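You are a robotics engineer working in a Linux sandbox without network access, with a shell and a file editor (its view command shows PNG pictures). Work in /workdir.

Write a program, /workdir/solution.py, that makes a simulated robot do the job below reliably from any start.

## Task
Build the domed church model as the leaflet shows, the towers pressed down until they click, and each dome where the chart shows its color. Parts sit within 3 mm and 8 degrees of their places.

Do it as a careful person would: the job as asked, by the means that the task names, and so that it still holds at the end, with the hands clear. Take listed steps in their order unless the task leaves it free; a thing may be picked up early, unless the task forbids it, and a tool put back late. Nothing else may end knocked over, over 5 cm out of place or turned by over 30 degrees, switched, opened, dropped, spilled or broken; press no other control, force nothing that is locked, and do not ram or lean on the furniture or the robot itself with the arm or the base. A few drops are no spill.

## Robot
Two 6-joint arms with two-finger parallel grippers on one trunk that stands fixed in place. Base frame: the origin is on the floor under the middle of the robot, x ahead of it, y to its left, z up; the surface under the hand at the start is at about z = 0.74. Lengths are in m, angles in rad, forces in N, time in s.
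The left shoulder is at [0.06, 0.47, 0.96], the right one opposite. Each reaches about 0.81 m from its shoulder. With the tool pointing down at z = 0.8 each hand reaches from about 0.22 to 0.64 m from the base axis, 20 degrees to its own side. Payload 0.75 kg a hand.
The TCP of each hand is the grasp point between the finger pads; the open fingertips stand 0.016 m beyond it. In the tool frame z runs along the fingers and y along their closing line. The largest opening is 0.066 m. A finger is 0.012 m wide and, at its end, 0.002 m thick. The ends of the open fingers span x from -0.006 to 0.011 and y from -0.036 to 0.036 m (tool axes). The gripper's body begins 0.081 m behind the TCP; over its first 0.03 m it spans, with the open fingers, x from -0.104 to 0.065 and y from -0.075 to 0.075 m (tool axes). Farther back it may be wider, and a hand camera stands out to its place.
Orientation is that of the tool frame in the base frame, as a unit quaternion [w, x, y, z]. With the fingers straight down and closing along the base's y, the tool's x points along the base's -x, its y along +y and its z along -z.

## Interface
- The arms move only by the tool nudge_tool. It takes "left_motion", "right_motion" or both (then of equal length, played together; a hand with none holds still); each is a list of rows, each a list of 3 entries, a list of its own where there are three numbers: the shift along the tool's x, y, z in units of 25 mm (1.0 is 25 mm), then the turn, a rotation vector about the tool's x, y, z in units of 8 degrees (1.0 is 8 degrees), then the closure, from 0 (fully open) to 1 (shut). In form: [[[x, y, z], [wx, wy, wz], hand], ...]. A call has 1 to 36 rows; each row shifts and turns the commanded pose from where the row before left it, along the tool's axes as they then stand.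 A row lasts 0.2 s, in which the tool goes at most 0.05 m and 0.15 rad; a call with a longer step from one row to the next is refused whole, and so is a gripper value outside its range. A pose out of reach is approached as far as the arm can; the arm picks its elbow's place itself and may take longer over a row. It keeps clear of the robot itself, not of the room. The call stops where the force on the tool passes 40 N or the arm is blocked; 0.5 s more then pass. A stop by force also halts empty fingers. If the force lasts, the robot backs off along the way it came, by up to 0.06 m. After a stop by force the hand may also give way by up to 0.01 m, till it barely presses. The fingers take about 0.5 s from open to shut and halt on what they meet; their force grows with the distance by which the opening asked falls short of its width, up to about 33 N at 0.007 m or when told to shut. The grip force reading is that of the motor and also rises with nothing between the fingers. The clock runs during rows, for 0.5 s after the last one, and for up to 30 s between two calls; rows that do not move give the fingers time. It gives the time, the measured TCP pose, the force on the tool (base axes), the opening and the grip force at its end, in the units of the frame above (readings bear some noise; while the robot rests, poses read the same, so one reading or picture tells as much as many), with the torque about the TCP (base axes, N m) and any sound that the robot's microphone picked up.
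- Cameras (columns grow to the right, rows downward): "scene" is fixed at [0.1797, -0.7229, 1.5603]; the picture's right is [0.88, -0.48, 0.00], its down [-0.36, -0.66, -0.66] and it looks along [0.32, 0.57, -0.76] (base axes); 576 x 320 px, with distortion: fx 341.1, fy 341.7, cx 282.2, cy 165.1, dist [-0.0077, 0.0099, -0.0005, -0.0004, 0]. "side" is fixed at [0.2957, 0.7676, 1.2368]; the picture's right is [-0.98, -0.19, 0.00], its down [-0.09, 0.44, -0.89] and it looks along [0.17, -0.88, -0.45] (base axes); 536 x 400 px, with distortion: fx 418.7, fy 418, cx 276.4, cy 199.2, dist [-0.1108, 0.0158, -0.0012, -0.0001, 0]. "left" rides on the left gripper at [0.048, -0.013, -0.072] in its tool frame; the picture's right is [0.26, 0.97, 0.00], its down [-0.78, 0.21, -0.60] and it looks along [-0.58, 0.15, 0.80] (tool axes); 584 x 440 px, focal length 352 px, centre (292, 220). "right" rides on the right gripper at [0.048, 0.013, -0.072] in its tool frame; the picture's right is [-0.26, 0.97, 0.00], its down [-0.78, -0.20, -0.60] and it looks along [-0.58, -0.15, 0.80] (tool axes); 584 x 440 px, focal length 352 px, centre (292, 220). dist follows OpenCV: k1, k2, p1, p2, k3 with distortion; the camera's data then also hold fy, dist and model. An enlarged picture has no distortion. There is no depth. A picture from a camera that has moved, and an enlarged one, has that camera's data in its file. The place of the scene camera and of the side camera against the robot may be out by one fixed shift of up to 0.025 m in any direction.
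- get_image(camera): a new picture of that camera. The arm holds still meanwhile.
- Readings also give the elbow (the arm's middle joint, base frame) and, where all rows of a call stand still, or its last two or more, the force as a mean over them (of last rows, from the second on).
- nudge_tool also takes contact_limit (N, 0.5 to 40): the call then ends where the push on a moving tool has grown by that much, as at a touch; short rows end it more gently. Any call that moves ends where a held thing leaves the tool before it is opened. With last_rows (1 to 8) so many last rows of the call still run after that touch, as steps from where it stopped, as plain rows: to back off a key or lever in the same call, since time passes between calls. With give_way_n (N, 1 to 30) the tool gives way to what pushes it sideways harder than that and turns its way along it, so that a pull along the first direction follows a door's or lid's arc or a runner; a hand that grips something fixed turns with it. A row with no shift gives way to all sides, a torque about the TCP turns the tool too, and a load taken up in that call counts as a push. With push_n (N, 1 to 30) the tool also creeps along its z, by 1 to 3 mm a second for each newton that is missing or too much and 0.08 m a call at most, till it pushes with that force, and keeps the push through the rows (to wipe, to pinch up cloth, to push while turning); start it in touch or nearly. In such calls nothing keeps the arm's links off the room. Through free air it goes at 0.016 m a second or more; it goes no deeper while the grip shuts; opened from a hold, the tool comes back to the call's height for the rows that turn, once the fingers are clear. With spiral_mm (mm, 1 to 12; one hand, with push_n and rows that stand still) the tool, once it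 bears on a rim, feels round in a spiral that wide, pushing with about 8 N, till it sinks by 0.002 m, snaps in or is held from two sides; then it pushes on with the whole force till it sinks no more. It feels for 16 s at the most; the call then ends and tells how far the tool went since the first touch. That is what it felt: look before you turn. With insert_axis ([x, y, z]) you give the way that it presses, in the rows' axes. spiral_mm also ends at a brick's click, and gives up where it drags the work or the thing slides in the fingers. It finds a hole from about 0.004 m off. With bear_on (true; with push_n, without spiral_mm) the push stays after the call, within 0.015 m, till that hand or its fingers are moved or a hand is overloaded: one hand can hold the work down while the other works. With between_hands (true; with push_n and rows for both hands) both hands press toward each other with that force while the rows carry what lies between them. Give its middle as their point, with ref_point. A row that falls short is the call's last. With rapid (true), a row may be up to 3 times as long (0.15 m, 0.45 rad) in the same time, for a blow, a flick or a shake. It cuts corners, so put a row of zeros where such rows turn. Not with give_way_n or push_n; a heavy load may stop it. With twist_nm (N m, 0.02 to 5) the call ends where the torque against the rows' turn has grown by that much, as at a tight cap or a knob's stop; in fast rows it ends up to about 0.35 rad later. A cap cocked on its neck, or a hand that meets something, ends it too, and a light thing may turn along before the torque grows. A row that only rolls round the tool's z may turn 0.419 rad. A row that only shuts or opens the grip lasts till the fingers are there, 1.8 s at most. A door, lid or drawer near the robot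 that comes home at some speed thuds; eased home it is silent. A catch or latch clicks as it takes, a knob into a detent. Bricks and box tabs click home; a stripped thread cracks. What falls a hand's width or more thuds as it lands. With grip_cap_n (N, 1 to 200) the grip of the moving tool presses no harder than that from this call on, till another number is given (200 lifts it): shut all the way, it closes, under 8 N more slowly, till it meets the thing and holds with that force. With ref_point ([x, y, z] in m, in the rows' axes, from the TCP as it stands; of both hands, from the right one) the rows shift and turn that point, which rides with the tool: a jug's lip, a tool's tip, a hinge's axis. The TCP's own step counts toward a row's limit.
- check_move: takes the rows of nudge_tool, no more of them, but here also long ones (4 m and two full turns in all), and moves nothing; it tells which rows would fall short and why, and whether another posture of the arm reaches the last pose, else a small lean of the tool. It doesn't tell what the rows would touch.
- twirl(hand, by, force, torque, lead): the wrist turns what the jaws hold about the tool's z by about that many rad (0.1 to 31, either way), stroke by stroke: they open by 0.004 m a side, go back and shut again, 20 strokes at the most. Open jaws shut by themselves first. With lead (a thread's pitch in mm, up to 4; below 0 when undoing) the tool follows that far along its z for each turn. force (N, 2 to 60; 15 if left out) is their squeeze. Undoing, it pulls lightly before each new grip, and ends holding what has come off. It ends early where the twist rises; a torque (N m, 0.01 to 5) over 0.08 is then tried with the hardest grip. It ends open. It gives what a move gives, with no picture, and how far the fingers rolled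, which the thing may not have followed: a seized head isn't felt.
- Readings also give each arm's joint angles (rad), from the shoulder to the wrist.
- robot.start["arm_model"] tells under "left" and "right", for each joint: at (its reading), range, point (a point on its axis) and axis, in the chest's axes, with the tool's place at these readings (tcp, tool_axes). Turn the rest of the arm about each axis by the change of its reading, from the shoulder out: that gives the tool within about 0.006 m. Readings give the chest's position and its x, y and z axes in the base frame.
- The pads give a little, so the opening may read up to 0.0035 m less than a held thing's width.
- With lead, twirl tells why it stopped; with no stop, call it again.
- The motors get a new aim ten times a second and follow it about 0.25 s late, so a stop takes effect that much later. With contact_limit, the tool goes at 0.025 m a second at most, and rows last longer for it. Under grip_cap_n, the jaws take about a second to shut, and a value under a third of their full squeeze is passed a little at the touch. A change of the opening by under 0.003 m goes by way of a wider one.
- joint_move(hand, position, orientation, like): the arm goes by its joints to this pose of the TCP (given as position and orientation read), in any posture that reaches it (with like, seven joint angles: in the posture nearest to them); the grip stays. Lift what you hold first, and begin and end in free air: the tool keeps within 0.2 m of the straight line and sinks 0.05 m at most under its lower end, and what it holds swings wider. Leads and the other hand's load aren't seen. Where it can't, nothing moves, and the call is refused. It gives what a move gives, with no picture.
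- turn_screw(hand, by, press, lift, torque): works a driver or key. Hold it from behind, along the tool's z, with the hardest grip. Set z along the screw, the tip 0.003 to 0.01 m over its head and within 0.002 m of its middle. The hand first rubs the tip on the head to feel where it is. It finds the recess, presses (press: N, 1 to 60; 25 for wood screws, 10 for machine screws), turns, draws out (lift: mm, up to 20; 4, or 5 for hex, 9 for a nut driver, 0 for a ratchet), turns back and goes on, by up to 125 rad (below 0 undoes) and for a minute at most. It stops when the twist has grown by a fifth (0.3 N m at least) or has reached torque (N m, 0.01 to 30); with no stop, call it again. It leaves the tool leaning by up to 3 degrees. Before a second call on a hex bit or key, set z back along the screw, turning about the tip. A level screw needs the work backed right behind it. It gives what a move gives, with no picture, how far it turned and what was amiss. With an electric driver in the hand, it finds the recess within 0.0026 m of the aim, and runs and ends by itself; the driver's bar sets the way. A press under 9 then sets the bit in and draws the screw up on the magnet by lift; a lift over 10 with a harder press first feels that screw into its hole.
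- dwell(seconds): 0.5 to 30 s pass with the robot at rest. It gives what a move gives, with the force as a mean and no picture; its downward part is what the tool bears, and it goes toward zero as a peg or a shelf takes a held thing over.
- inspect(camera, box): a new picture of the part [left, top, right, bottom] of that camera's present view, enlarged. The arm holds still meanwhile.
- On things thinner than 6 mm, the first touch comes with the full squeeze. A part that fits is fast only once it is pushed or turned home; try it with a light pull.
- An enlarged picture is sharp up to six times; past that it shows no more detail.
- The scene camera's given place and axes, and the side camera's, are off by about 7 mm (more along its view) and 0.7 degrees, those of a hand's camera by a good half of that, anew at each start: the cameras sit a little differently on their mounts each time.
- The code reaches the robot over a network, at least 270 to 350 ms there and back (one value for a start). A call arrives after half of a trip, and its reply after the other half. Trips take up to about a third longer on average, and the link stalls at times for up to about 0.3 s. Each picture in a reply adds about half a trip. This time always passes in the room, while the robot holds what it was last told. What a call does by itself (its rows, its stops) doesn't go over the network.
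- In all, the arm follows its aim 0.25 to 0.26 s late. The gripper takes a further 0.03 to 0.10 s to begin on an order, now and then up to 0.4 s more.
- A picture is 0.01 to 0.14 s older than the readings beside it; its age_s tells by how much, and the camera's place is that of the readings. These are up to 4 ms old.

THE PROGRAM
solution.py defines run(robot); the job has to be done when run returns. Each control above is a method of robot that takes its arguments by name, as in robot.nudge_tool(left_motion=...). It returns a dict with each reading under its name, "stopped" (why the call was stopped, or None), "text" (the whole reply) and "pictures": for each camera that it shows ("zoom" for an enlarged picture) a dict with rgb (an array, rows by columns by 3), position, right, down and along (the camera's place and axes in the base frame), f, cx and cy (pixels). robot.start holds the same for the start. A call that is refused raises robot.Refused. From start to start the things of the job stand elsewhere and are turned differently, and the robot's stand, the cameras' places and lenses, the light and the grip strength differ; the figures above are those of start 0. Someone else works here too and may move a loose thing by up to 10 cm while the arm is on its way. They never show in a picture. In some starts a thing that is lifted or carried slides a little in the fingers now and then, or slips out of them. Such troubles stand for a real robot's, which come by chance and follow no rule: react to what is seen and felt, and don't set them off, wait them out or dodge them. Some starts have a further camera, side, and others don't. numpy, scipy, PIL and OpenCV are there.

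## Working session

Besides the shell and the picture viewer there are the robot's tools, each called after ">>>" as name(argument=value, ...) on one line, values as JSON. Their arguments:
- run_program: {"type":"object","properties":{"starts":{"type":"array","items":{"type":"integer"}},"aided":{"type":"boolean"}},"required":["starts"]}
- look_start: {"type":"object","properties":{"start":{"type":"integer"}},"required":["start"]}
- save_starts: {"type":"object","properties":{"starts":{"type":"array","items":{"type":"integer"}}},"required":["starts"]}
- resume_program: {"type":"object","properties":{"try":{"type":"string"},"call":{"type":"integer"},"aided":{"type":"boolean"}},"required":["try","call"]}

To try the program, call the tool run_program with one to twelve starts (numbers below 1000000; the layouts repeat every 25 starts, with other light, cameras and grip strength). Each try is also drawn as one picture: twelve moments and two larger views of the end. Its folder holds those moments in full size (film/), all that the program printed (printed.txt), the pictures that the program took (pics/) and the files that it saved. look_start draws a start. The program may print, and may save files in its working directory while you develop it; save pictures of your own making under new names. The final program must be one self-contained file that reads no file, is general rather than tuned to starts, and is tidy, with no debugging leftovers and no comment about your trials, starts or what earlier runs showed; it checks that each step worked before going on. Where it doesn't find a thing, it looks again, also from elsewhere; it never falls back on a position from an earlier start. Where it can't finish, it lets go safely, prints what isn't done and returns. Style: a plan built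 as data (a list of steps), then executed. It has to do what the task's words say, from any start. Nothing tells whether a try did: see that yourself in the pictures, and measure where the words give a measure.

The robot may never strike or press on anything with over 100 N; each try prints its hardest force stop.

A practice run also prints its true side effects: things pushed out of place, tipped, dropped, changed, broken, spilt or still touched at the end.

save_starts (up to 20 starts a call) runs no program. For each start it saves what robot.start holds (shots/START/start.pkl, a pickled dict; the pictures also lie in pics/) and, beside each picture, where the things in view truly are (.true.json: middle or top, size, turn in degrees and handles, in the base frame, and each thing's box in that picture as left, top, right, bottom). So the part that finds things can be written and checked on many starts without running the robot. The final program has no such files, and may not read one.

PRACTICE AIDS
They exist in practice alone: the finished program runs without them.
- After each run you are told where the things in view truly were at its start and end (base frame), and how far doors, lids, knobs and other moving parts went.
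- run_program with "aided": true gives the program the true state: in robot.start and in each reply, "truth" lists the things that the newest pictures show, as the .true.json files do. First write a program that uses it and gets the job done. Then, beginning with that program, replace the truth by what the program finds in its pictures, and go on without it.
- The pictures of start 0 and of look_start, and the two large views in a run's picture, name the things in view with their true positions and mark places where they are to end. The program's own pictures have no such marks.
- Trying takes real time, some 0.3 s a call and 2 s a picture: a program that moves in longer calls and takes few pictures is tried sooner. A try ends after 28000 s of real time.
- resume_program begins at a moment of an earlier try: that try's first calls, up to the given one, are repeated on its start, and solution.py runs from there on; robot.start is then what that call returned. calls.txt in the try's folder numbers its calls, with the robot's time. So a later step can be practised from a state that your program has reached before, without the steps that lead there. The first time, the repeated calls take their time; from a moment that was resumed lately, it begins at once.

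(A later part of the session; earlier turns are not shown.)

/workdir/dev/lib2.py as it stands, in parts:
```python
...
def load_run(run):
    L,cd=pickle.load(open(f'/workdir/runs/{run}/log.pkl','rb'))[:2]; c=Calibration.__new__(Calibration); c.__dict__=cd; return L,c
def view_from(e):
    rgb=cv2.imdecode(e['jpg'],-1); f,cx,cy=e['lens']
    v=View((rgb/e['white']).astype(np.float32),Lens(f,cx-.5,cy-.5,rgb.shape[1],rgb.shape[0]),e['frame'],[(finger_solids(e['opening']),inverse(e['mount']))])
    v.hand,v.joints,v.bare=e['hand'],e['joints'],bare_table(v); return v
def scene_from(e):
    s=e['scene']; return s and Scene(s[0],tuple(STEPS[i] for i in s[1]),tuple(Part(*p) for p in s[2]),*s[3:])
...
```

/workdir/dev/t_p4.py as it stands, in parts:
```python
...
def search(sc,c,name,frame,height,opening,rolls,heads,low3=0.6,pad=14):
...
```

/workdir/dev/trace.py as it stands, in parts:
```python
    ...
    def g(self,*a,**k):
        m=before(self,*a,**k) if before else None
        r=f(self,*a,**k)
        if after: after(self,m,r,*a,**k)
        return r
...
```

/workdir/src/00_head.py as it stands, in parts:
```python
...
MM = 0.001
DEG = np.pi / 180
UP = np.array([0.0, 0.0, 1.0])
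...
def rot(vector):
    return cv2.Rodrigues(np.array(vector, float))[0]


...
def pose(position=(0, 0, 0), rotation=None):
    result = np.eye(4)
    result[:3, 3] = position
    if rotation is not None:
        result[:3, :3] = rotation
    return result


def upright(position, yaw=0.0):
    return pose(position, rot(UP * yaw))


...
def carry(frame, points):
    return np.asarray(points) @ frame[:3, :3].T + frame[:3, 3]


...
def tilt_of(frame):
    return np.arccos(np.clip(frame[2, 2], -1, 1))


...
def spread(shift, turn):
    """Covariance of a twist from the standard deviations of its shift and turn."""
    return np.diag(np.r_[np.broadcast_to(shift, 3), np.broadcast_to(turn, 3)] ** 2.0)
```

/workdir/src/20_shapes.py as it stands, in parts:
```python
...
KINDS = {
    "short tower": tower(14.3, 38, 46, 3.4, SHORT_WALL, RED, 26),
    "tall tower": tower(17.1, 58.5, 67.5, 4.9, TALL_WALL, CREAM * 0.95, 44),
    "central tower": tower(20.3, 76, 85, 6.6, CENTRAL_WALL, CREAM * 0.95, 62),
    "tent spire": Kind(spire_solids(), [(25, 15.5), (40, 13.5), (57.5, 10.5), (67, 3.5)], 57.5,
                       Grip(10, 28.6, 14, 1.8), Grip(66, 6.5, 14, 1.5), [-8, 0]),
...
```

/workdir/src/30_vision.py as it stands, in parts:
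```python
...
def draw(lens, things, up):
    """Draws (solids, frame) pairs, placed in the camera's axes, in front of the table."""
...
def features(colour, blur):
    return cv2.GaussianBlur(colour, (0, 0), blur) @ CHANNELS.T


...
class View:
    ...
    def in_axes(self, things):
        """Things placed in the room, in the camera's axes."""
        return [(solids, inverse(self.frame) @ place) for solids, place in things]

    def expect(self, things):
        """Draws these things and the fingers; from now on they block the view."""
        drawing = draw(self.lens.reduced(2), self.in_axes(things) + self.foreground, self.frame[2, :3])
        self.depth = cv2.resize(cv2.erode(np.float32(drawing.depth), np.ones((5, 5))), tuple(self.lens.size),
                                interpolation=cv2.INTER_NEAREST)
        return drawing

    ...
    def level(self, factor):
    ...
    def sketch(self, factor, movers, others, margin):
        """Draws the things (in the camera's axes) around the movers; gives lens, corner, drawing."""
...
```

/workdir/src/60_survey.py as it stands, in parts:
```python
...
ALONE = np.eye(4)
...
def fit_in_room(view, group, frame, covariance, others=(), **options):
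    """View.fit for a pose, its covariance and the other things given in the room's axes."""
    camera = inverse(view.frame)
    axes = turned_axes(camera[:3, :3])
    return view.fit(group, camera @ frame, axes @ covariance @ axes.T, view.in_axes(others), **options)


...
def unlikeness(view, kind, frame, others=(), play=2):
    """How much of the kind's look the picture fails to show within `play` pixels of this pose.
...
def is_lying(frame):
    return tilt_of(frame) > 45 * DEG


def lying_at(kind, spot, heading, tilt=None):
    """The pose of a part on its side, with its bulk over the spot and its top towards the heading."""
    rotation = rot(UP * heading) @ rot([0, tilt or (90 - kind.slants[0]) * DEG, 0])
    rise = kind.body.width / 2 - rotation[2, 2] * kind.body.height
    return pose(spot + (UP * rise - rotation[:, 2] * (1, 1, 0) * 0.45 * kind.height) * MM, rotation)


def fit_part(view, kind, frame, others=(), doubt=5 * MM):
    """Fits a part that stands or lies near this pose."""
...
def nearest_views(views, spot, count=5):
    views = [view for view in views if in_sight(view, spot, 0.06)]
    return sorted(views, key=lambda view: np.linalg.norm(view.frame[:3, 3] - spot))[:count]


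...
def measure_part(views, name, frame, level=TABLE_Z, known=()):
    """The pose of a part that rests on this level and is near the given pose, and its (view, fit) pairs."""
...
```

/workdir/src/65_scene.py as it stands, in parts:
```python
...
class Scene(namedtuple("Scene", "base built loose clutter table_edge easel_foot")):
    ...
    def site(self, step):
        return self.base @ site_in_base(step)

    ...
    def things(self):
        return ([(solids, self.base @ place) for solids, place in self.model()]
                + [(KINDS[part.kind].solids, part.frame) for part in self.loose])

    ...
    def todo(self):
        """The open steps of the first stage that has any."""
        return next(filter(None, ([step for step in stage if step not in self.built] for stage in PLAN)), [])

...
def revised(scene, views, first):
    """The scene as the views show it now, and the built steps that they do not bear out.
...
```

View /workdir/pics/m.png

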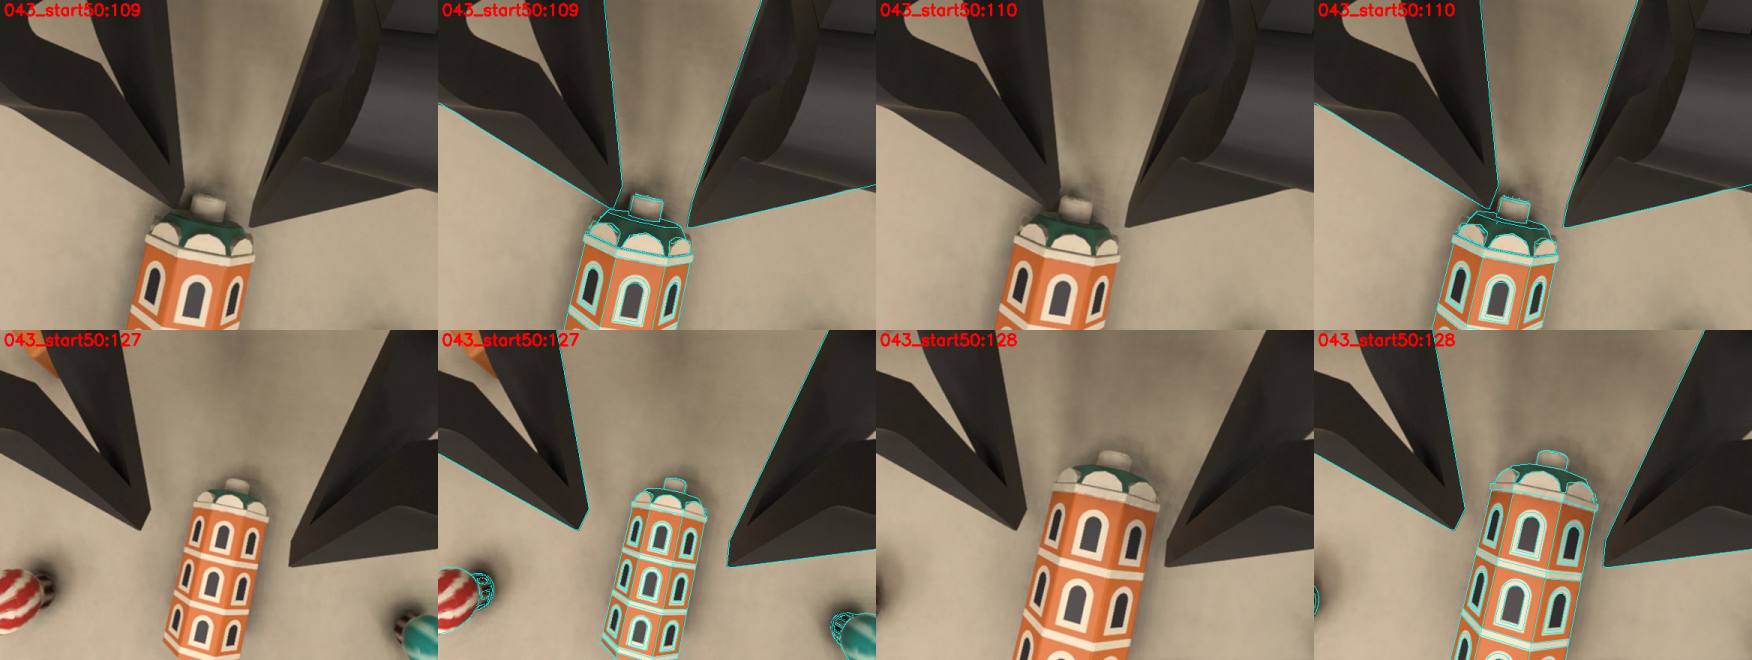

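```bash
cd /workdir; cat > dev/t_s5.py <<'E'
exec(open('/workdir/dev/lib2.py').read())
def describe(k,f): return '%s %s'%((carry(f,UP*KINDS[k].height/2*MM)/MM).round().astype(int),'L h%.0f t%.0f'%(np.arctan2(*f[1::-1,2])/DEG,tilt_of(f)/DEG) if is_lying(f) else 'standing')
def likeliest_pose(views,name,spot,known):
    kind, near = KINDS[name], nearest_views(views, spot); t=time.process_time()
    sc=lambda frame:np.array([fit_part(view, kind, frame, known, 1.5 * MM).score for view in near])
    un=lambda frame:np.median([unlikeness(v,kind,frame,known) for v in near])
    print('  ',name,(spot/MM).round(),len(near))
    st=[measure_part(near,name,pose(spot+(x,y,0)),spot[2],known)[0] for x,y in itertools.product((0,-.012,.012),repeat=2)]
    ly=[measure_part(near,name,lying_at(kind, spot, heading * DEG, (90 - slant) * DEG),spot[2],known)[0] for slant in kind.slants for heading in range(0, 360, 30)]
    out=[]
    for tag,G in (('s0',st[:1]),('st',st),('ly',ly)):
        S=[sc(f) for f in G]; i=np.argmax([s.sum() for s in S]); f2=measure_part(near,name,G[i],spot[2],known)[0]; U=[un(f) for f in G]; j=np.argmin(U)
        print('      ',tag,describe(name,G[i]),'%.2f u%.2f'%(S[i].mean(),U[i]),'-> again',describe(name,f2),'%.2f u%.2f'%(sc(f2).mean(),un(f2)),'| by u',describe(name,G[j]),'%.2f u%.2f'%(S[j].mean(),U[j])); out.append((S[i].sum(),G[i]))
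    return max(out,key=lambda x:x[0])[1]
for a in sys.argv[1:]:
    run,n=a.split(':'); n=int(n); L,c=load_run(run); V=[view_from(e) for e in L[n-15:n+1]]; sc=scene_from(L[n]); t=time.time(); print(a,flush=True)
    new,unseen=revised(sc,V,False)
E
(timeout 570 python dev/t_s5.py 043_start70:82 043_start54:134 043_start50:209 043_start71:119 043_start63:110 043_start62:162 043_start54:50 043_start71:49 > /tmp/o1.txt 2>&1 &) ; timeout 560 python dev/t_s5.py 041_start1:159 041_start48:121 041_start8:100 041_start47:154 041_start34:144 > /tmp/o2.txt 2>&1; sleep 15; cat /tmp/o1.txt /tmp/o2.txt
```

```text
043_start70:82
   tall tower [ 560. -130.  774.] 5
       s0 [ 560 -130  812] standing 0.10 u0.31 -> again [ 560 -130  812] standing 0.10 u0.31 | by u [ 560 -130  812] standing 0.10 u0.31
       st [ 548 -118  812] standing 0.17 u0.36 -> again [ 548 -118  812] standing 0.17 u0.36 | by u [ 560 -118  812] standing 0.13 u0.27
       ly [ 565 -120  791] L h84 t89 0.13 u0.32 -> again [ 565 -120  791] L h84 t89 0.11 u0.31 | by u [ 560 -134  791] L h-90 t89 0.10 u0.28
043_start54:134
   red dome [492.  62. 774.] 4
       s0 [494  71 804] standing 0.22 u0.20 -> again [494  72 804] standing 0.22 u0.20 | by u [494  71 804] standing 0.22 u0.20
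       st [493  68 804] standing 0.23 u0.20 -> again [494  71 804] standing 0.21 u0.20 | by u [494  73 804] standing 0.22 u0.19
       ly [494  71 793] L h-159 t77 0.23 u0.22 -> again [491  66 793] L h-153 t77 0.24 u0.20 | by u [491  69 793] L h171 t77 0.21 u0.20
043_start50:209
   tall tower [432.  26. 754.] 3
       s0 [432  26 792] standing 0.10 u1.14 -> again [432  26 792] standing 0.10 u1.14 | by u [432  26 792] standing 0.10 u1.14
       st [432  26 792] standing 0.10 u1.14 -> again [432  26 792] standing 0.10 u1.14 | by u [444  38 792] standing 0.06 u0.77
       ly [437  22 771] L h18 t89 0.45 u0.23 -> again [437  22 771] L h18 t89 0.47 u0.24 | by u [419  16 771] L h-162 t89 0.21 u0.21
   green dome [440. -74. 774.] 1
       s0 [440 -74 804] standing 0.03 u0.48 -> again [440 -74 804] standing 0.03 u0.48 | by u [440 -74 804] standing 0.03 u0.48
       st [428 -62 804] standing 0.06 u0.78 -> again [428 -62 804] standing 0.06 u0.78 | by u [440 -74 804] standing 0.03 u0.48
       ly [446 -74 789] L h171 t118 0.36 u0.39 -> again [447 -74 789] L h172 t118 0.22 u0.36 | by u [447 -74 789] L h172 t118 0.27 u0.37
043_start71:119
   teal dome [ 480. -130.  774.] 4
       s0 [ 480 -130  800] standing 0.05 u2.92 -> again [ 480 -130  800] standing 0.05 u2.92 | by u [ 480 -130  800] standing 0.05 u2.92
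       st [ 492 -130  800] standing 0.09 u2.01 -> again [ 492 -130  800] standing 0.09 u2.01 | by u [ 492 -130  800] standing 0.09 u2.01
       ly [ 497 -122  789] L h31 t77 0.41 u0.86 -> again [ 497 -122  789] L h32 t77 0.40 u0.96 | by u [ 497 -122  789] L h31 t77 0.41 u0.86
043_start63:110
   yellow dome [448. -22. 774.] 2
       s0 [445 -17 800] standing 0.33 u0.25 -> again [445 -16 800] standing 0.33 u0.25 | by u [445 -17 800] standing 0.33 u0.25
       st [445 -16 800] standing 0.34 u0.26 -> again [445 -16 800] standing 0.33 u0.25 | by u [445 -16 800] standing 0.31 u0.25
       ly [451 -20 789] L h-32 t77 0.44 u0.19 -> again [452 -20 789] L h-33 t77 0.43 u0.18 | by u [451 -20 789] L h-32 t77 0.44 u0.19
043_start62:162
   red dome [ 652. -218.  740.] 5
       s0 [ 652 -218  770] standing 0.16 u0.41 -> again [ 652 -218  770] standing 0.16 u0.41 | by u [ 652 -218  770] standing 0.16 u0.41
       st [ 664 -218  770] standing 0.18 u0.40 -> again [ 664 -218  770] standing 0.18 u0.40 | by u [ 664 -218  770] standing 0.18 u0.40
       ly [ 664 -223  755] L h35 t118 0.31 u0.30 -> again [ 665 -222  755] L h38 t118 0.32 u0.31 | by u [ 664 -223  755] L h35 t118 0.31 u0.30
043_start54:50
   short tower [524.  50. 774.] 5
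       s0 [523  45 802] standing 0.66 u0.13 -> again [523  45 802] standing 0.66 u0.13 | by u [523  45 802] standing 0.66 u0.13
       st [523  47 802] standing 0.67 u0.13 -> again [523  45 802] standing 0.66 u0.13 | by u [523  45 802] standing 0.65 u0.12
       ly [524  47 788] L h-90 t89 0.08 u0.58 -> again [524  47 788] L h-90 t89 0.08 u0.58 | by u [524  53 788] L h90 t89 0.04 u0.42
043_start71:49
   short tower [ 504. -134.  774.] 5
       s0 [ 509 -135  802] standing 0.69 u0.08 -> again [ 509 -135  802] standing 0.69 u0.09 | by u [ 509 -135  802] standing 0.69 u0.08
       st [ 509 -136  802] standing 0.71 u0.09 -> again [ 509 -135  802] standing 0.68 u0.08 | by u [ 509 -134  802] standing 0.69 u0.08
       ly [ 504 -131  788] L h90 t89 0.10 u0.41 -> again [ 504 -131  788] L h90 t89 0.10 u0.41 | by u [ 506 -133  788] L h30 t89 0.08 u0.38
041_start1:159
   purple dome [ 564. -122.  774.] 4
       s0 [ 565 -129  800] standing 0.29 u0.43 -> again [ 565 -129  800] standing 0.29 u0.42 | by u [ 565 -129  800] standing 0.29 u0.43
       st [ 565 -129  800] standing 0.30 u0.41 -> again [ 565 -129  800] standing 0.30 u0.41 | by u [ 565 -129  800] standing 0.30 u0.41
       ly [ 568 -130  789] L h160 t77 0.21 u0.68 -> again [ 564 -135  789] L h164 t77 0.22 u0.67 | by u [ 565 -120  789] L h60 t77 0.13 u0.46
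   green dome [ 484. -122.  774.] 5
       s0 [ 486 -122  804] standing 0.22 u0.46 -> again [ 486 -122  804] standing 0.22 u0.41 | by u [ 486 -122  804] standing 0.22 u0.46
       st [ 486 -122  804] standing 0.23 u0.47 -> again [ 486 -122  804] standing 0.23 u0.42 | by u [ 486 -122  804] standing 0.21 u0.42
       ly [ 481 -122  793] L h180 t77 0.10 u0.58 -> again [ 481 -122  793] L h180 t77 0.10 u0.58 | by u [ 484 -125  793] L h-90 t77 0.07 u0.52
041_start48:121
   green dome [432.  70. 774.] 3
       s0 [432  70 804] standing 0.09 u0.68 -> again [432  70 804] standing 0.09 u0.68 | by u [432  70 804] standing 0.09 u0.68
       st [420  70 804] standing 0.09 u0.89 -> again [420  70 804] standing 0.09 u0.89 | by u [444  82 804] standing 0.08 u0.65
       ly [435  77 793] L h171 t77 0.23 u0.67 -> again [435  80 793] L h166 t77 0.23 u0.66 | by u [430  71 789] L h150 t118 0.12 u0.56
041_start8:100
   tall tower [460. -26. 774.] 5
       s0 [455 -22 812] standing 0.58 u0.11 -> again [455 -22 812] standing 0.58 u0.11 | by u [455 -22 812] standing 0.58 u0.11
       st [455 -22 812] standing 0.60 u0.11 -> again [455 -22 812] standing 0.58 u0.11 | by u [455 -22 812] standing 0.59 u0.11
       ly [458 -23 791] L h120 t89 0.10 u0.48 -> again [458 -23 791] L h120 t89 0.10 u0.48 | by u [462 -29 791] L h-60 t89 0.05 u0.32
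   central tower [496. 194. 740.] 5
       s0 [496 194 787] standing 0.05 u0.90 -> again [496 194 787] standing 0.05 u0.90 | by u [496 194 787] standing 0.05 u0.90
       st [496 206 787] standing 0.06 u0.90 -> again [496 206 787] standing 0.06 u0.90 | by u [508 182 787] standing 0.05 u0.67
       ly [488 205 760] L h123 t89 0.58 u0.26 -> again [488 207 760] L h123 t89 0.58 u0.23 | by u [488 206 760] L h123 t89 0.58 u0.24
041_start47:154
   orange dome [448.  18. 774.] 4
       s0 [450  25 804] standing 0.38 u0.20 -> again [451  25 804] standing 0.38 u0.20 | by u [450  25 804] standing 0.38 u0.20
       st [451  25 804] standing 0.39 u0.19 -> again [450  25 804] standing 0.38 u0.19 | by u [450  22 804] standing 0.38 u0.18
       ly [448  22 793] L h158 t77 0.34 u0.20 -> again [444  27 793] L h171 t77 0.34 u0.20 | by u [446  27 793] L h162 t77 0.29 u0.19
   green dome [624. 578. 740.] 3
       s0 [624 578 770] standing 0.16 u0.33 -> again [624 578 770] standing 0.16 u0.33 | by u [624 578 770] standing 0.16 u0.33
       st [612 578 770] standing 0.17 u0.40 -> again [612 578 770] standing 0.17 u0.40 | by u [621 580 770] standing 0.15 u0.33
       ly [621 580 759] L h-169 t77 0.24 u0.40 -> again [620 579 759] L h-160 t77 0.24 u0.41 | by u [624 575 759] L h-90 t77 0.12 u0.38
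041_start34:144
   pink dome [488. 134. 740.] 4
       s0 [488 134 766] standing 0.14 u0.42 -> again [488 134 766] standing 0.14 u0.42 | by u [488 134 766] standing 0.14 u0.42
       st [476 134 766] standing 0.16 u0.61 -> again [476 134 766] standing 0.16 u0.61 | by u [488 134 766] standing 0.14 u0.42
       ly [490 140 755] L h96 t77 0.20 u0.53 -> again [490 140 755] L h96 t77 0.20 u0.53 | by u [485 134 755] L h180 t77 0.10 u0.44
   yellow dome [ 372. -118.  740.] 4
       s0 [ 371 -120  766] standing 0.39 u0.12 -> again [ 371 -120  766] standing 0.39 u0.12 | by u [ 371 -120  766] standing 0.39 u0.12
       st [ 372 -120  766] standing 0.40 u0.12 -> again [ 371 -120  766] standing 0.39 u0.12 | by u [ 372 -120  766] standing 0.40 u0.12
       ly [ 369 -123  755] L h-134 t77 0.56 u0.13 -> again [ 369 -123  755] L h-136 t77 0.55 u0.13 | by u [ 369 -123  755] L h-134 t77 0.56 u0.13
   teal dome [516.  70. 774.] 3
       s0 [516  70 800] standing 0.13 u1.12 -> again [516  70 800] standing 0.13 u1.12 | by u [516  70 800] standing 0.13 u1.12
       st [528  66 800] standing 0.21 u0.32 -> again [528  65 800] standing 0.19 u0.31 | by u [528  66 800] standing 0.21 u0.32
       ly [525  61 789] L h119 t77 0.25 u0.54 -> again [525  61 789] L h119 t77 0.25 u0.54 | by u [534  64 789] L h76 t77 0.17 u0.29
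```

```bash
cd /workdir; cat > dev/t_s6.py <<'E'
exec(open('/workdir/dev/lib2.py').read())
L,c=load_run('043_start70'); n=82; V=[view_from(e) for e in L[n-15:n+1]]; sc=scene_from(L[n]); known=sc.things(); spot=np.array([.56,-.13,.774]); K=KINDS['tall tower']
for v in V: v.expect(known)
near=nearest_views(V,spot); R=[]
for x,y in itertools.product(np.arange(-24,25,6),repeat=2):
    f=pose(spot+np.array([x,y,0])*MM); R.append((np.mean([fit_part(v,K,f,known).score for v in near[:3]]),x,y))
print(sorted(R)[-4:]); _,x,y=max(R); f=pose(spot+np.array([x,y,0])*MM)
for v in near:
    best=max((fit_in_room(v,[(K.solids,ALONE)],f@upright(np.zeros(3),t*DEG)@pose((0,0,0),rot([a*DEG,b*DEG,0])),spread(5*MM,[8*DEG,8*DEG,10*DEG]),known,levels=(2,2,1)) for t in (0,15,-15) for a in (-10,0,10) for b in (-10,0,10)),key=lambda f:f.score); F=v.frame@best.frame
    print('%.2f'%best.score,F[:3,3]/MM,'tilt',tilt_of(F)/DEG,F[:3,2])
print([(s.kind,(sc.site(s)[:2,3]/MM).round()) for s in sc.todo()])
E
python dev/t_s6.py
```

```text
[(np.float64(0.15848530841890862), np.int64(-6), np.int64(12)), (np.float64(0.16189527517336677), np.int64(-24), np.int64(18)), (np.float64(0.16762591206323105), np.int64(-24), np.int64(24)), (np.float64(0.17743950168747766), np.int64(-12), np.int64(18))]
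0.61 [ 564.463 -130.681  782.614] tilt 21.387671799774353 [-0.248  0.267  0.931]
0.62 [ 565.351 -131.947  781.908] tilt 21.88962780480645 [-0.252  0.275  0.928]
0.55 [ 567.06  -129.923  780.448] tilt 21.611571904204517 [-0.256  0.264  0.93 ]
0.61 [ 566.69  -130.913  779.2  ] tilt 22.461066779066286 [-0.255  0.285  0.924]
0.37 [ 566.006 -126.432  779.664] tilt 19.61456530198716 [-0.246  0.228  0.942]
[('tall tower', array([ 575., -149.])), ('tall tower', array([503., -81.]))]
```

```bash
cd /workdir; cat > dev/t_s7.py <<'E'
exec(open('/workdir/dev/lib2.py').read())
# collect (run, n, name, spot) of every re-found part, with truth and candidate poses and several merits
import re as _re
def gain(view,kind,frame,others,play=2):
    part, others = view.in_axes([(kind.solids, frame)]), view.in_axes(others)
    factor=2; sketch = view.sketch(factor, part, others, 4 + play)
    if sketch is None: return 0.
    lens, low, drawing = sketch
    seen = cv2.GaussianBlur(view.level(factor)[1][low[1]:low[1] + lens.size[1], low[0]:low[0] + lens.size[0]],(0,0),0.9)
    drawn, inner = features(drawing.colour, 1.2), np.s_[play:-play, play:-play]
    empty = features(draw(lens, others, view.frame[2, :3]).colour, 1.2)
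    near = cv2.dilate(np.uint8(drawing.owner == 0), np.ones((5, 5))) * (drawing.owner <= len(others))
    mask = near[inner][..., None] * np.float32([0.6, 1, 1])
    m=cv2.matchTemplate(seen, drawn[inner], cv2.TM_SQDIFF, mask=mask); e=cv2.matchTemplate(seen, empty[inner], cv2.TM_SQDIFF, mask=mask); i=m.argmin()
    return float((e.flat[i]-m.flat[i])*part[0][1][2,3]**2)
OUT=[]
def likeliest_pose(views,name,spot,known):
    kind, near = KINDS[name], nearest_views(views, spot)
    if not name.endswith('dome') and name!='tree': return pose(spot)
    T=[t for e in L[n-15:n+1] for t in (e.get('truth') or []) if np.linalg.norm(np.array(t['centre'][:2])-spot[:2])<0.03 and 'tower' not in t['name'] and t['centre'][2]<spot[2]+0.04 and 'base' not in t['name']]
    G=[pose(spot)]+[lying_at(kind, spot, heading * DEG, (90 - slant) * DEG) for slant in kind.slants for heading in range(0, 360, 30)]
    C=[measure_part(near,name,g,spot[2],known)[0] for g in G]; R=[]
    for f in C:
        ed=[fit_part(v,kind,f,known,1.5*MM) for v in near]
        R.append(dict(frame=f,score=[x.score for x in ed],seen=[x.seen for x in ed],gain=[gain(v,kind,f,known) for v in near]))
    for r in sorted(R[1:],key=lambda r:-sum(r['score']))[:4]+R[:1]:
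        r['spin']=[max(fit_part(v,kind,r['frame']@upright(np.zeros(3),t*DEG),known,1.5*MM).score for t in (0,15,-15)) for v in near]
    OUT.append((run,n,name,spot,T[0]['centre'] if T else None,R)); return pose(spot)
runs=sorted(p.split('/')[-2] for p in glob.glob('/workdir/runs/04[013]*/log.pkl')+glob.glob('/workdir/runs/039*/log.pkl'))[int(sys.argv[1])::2]
t0=time.time()
for run in runs:
    tr=open(f'/workdir/runs/{run}/trace.txt').read().split('\n'); ns=[]; want=False
    for l in tr:
        if _re.search('DROP .*(dome|tree)|(dome|tree) is not where|PICK .*(dome|tree)',l): want='PICK' not in l; last=l
        if 'held thing left' in l and 'TROUBLE' in l and _re.search('dome|tree',globals().get('last','')): want=True
        if l.startswith('SURVEY') and want: ns.append(int(l.split()[1])); want=False
        if 'STOCK #' in l and want and not run.startswith('041'): ns.append(int(_re.search('#(\d+)',l)[1])); want=False
    if not ns: continue
    L,c=load_run(run)
    for n in (ns[-1:] if run.startswith('041') else ns[:2]):
        V=[view_from(e) for e in L[n-15:n+1]]; revised(scene_from(L[n]),V,False)
    pickle.dump(OUT,open(f'/tmp/s7_{sys.argv[1]}.pkl','wb')); print(run,ns,len(OUT),'%.0f'%(time.time()-t0),flush=True)
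E
(timeout 570 python dev/t_s7.py 0 > /tmp/o1.txt 2>&1 &) ; timeout 560 python dev/t_s7.py 1 > /tmp/o2.txt 2>&1; sleep 15; tail -3 /tmp/o1.txt /tmp/o2.txt
```

```text
tail: option used in invalid context -- 3
```

```bash
cd /workdir; while pgrep -f t_s7.py >/dev/null; do sleep 5; done; tail -n 3 /tmp/o1.txt; tail -n 3 /tmp/o2.txt; cat > dev/t_s8.py <<'E'
exec(open('/workdir/dev/lib2.py').read())
D=sum((pickle.load(open(f'/tmp/s7_{k}.pkl','rb')) for k in (0,1)),[])
for run,n,name,spot,T,R in D:
    h=KINDS[name].height/2*MM; tz=None if T is None else (T[2]-spot[2])/MM; truth='?' if T is None else 'S' if abs(tz-h/MM)<2 else 'L'
    s=R[0]; l=max(R[1:],key=lambda r:sum(r['score'])); g=max(R[1:],key=lambda r:sum(r['gain'])); sp=max([r for r in R[1:] if 'spin' in r],key=lambda r:sum(r['spin']))
    err=lambda r:0 if T is None else np.linalg.norm(carry(r['frame'],UP*h)-T)/MM
    m=lambda r:np.dot(r['score'],r['seen'])/100
    print(f"{run[:3]}/{run[9:]}:{n} {name[:6]} z{spot[2]*1000:.0f} v{len(s['score'])} {truth} | score {np.mean(s['score']):.2f} {np.mean(l['score']):.2f} | spin {np.mean(s['spin']):.2f} {np.mean(sp['spin']):.2f} | n {m(s):.1f} {m(l):.1f} | gain {sum(s['gain']):.2f} {sum(l['gain']):.2f} {sum(g['gain']):.2f} | err S {err(s):.0f} L {err(l):.0f} Lg {err(g):.0f} Ls {err(sp):.0f}")
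E
python dev/t_s8.py
```

```text
043_start49 [88, 150] 14 226
043_start54 [134, 158, 176, 193, 211, 229, 247, 265, 283, 301, 318, 336, 354, 372, 389] 15 248
043_start62 [162] 16 264
043_start60 [61, 107, 226] 13 219
043_start63 [110] 14 231
043_start71 [119, 143] 16 264
039/5:128 blue d z740 v5 S | score 0.33 0.16 | spin 0.35 0.18 | n 2.1 1.1 | gain 9.11 7.88 8.52 | err S 1 L 12 Lg 11 Ls 16
041/1:159 purple z774 v4 S | score 0.29 0.21 | spin 0.30 0.22 | n 0.6 0.3 | gain 4.17 3.00 3.57 | err S 2 L 11 Lg 17 Ls 11
041/1:159 green  z774 v5 S | score 0.22 0.10 | spin 0.22 0.11 | n 0.9 0.3 | gain 9.52 8.02 8.03 | err S 3 L 13 Lg 13 Ls 13
041/2:161 gold d z774 v3 L | score 0.18 0.38 | spin 0.18 0.40 | n 0.4 1.3 | gain 3.77 4.27 4.27 | err S 15 L 5 Lg 5 Ls 4
041/42:114 yellow z740 v4 L | score 0.11 0.08 | spin 0.12 0.08 | n 0.5 0.6 | gain 9.95 7.36 8.70 | err S 8 L 19 Lg 15 Ls 19
041/42:114 teal d z774 v5 L | score 0.06 0.26 | spin 0.07 0.35 | n 0.2 1.4 | gain -1.98 2.91 2.91 | err S 17 L 11 Lg 11 Ls 11
041/42:114 green  z740 v5 S | score 0.40 0.20 | spin 0.40 0.20 | n 2.5 1.4 | gain 11.44 6.53 10.55 | err S 5 L 20 Lg 11 Ls 20
041/42:114 tree z740 v4 L | score 0.39 0.66 | spin 0.39 0.66 | n 1.7 3.5 | gain 8.59 9.70 9.78 | err S 9 L 7 Lg 8 Ls 7
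041/47:154 orange z774 v4 S | score 0.38 0.34 | spin 0.39 0.36 | n 1.1 1.0 | gain 12.73 13.35 13.35 | err S 3 L 11 Lg 11 Ls 11
041/47:154 green  z740 v3 L | score 0.16 0.24 | spin 0.18 0.26 | n 0.5 0.8 | gain 4.89 4.92 4.92 | err S 12 L 5 Lg 5 Ls 5
041/6:151 orange z774 v4 L | score 0.30 0.41 | spin 0.30 0.42 | n 0.7 1.1 | gain 9.72 8.44 8.85 | err S 9 L 6 Lg 9 Ls 3
041/6:151 green  z740 v3 L | score 0.11 0.27 | spin 0.12 0.31 | n 0.4 1.0 | gain 4.66 4.73 4.79 | err S 15 L 9 Lg 7 Ls 9
041/6:151 blue d z740 v4 L | score 0.14 0.20 | spin 0.15 0.25 | n 0.7 1.5 | gain 5.21 6.00 6.66 | err S 13 L 8 Lg 6 Ls 8
043/49:150 pink d z740 v5 S | score 0.50 0.23 | spin 0.50 0.27 | n 2.2 1.2 | gain 3.69 2.20 3.14 | err S 4 L 21 Lg 12 Ls 21
043/54:134 red do z774 v4 S | score 0.22 0.23 | spin 0.23 0.25 | n 0.8 0.9 | gain 15.40 13.89 14.62 | err S 8 L 13 Lg 15 Ls 24
043/62:162 red do z740 v5 L | score 0.16 0.31 | spin 0.17 0.33 | n 0.9 2.0 | gain 0.32 4.55 4.55 | err S 19 L 1 Lg 1 Ls 1
039/11:105 yellow z740 v5 S | score 0.78 0.50 | spin 0.79 0.50 | n 3.9 2.5 | gain 14.77 13.94 13.95 | err S 7 L 13 Lg 14 Ls 13
039/15:93 teal d z740 v5 S | score 0.50 0.21 | spin 0.50 0.21 | n 2.7 1.5 | gain 9.38 8.76 8.76 | err S 2 L 11 Lg 11 Ls 11
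039/15:111 teal d z740 v5 S | score 0.51 0.21 | spin 0.51 0.23 | n 2.7 1.4 | gain 9.28 8.50 8.58 | err S 2 L 11 Lg 11 Ls 11
039/3:139 tree z740 v5 S | score 0.81 0.59 | spin 0.81 0.59 | n 4.1 2.8 | gain 10.84 9.56 10.37 | err S 2 L 8 Lg 7 Ls 8
039/3:157 tree z740 v5 S | score 0.80 0.62 | spin 0.80 0.62 | n 3.9 3.3 | gain 10.77 10.11 10.33 | err S 2 L 8 Lg 7 Ls 8
040/37:59 pink d z740 v3 S | score 0.48 0.27 | spin 0.48 0.28 | n 1.5 0.9 | gain 2.83 1.95 2.50 | err S 1 L 18 Lg 11 Ls 18
040/37:142 green  z740 v3 S | score 0.42 0.23 | spin 0.43 0.25 | n 1.6 1.0 | gain 6.59 5.71 5.90 | err S 1 L 11 Lg 11 Ls 11
041/14:122 purple z740 v5 L | score 0.28 0.37 | spin 0.29 0.46 | n 1.2 2.1 | gain 5.79 5.90 5.90 | err S 13 L 6 Lg 6 Ls 6
041/34:144 pink d z740 v4 L | score 0.14 0.20 | spin 0.16 0.21 | n 0.5 0.9 | gain 1.61 1.55 1.77 | err S 14 L 5 Lg 7 Ls 7
041/34:144 yellow z740 v4 L | score 0.39 0.56 | spin 0.41 0.59 | n 1.5 3.0 | gain 6.63 7.14 7.14 | err S 11 L 7 Lg 7 Ls 6
041/34:144 teal d z774 v3 S | score 0.13 0.25 | spin 0.14 0.26 | n 0.4 0.6 | gain 1.12 2.16 4.06 | err S 18 L 16 Lg 13 Ls 16
041/45:165 green  z740 v5 L | score 0.13 0.38 | spin 0.14 0.43 | n 0.7 3.1 | gain 4.86 5.85 5.93 | err S 14 L 2 Lg 2 Ls 2
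041/45:165 red do z740 v3 L | score 0.16 0.24 | spin 0.18 0.25 | n 0.5 1.0 | gain 5.24 5.45 5.45 | err S 11 L 3 Lg 3 Ls 3
043/63:110 yellow z774 v2 L | score 0.33 0.44 | spin 0.34 0.50 | n 0.5 0.8 | gain 4.17 4.51 4.75 | err S 12 L 6 Lg 8 Ls 6
043/71:119 teal d z774 v4 L | score 0.05 0.41 | spin 0.05 0.43 | n 0.2 2.1 | gain -2.11 1.50 1.57 | err S 25 L 5 Lg 6 Ls 6
043/71:143 teal d z774 v3 L | score 0.09 0.45 | spin 0.10 0.56 | n 0.3 1.9 | gain -2.32 1.80 1.82 | err S 22 L 5 Lg 5 Ls 7
```

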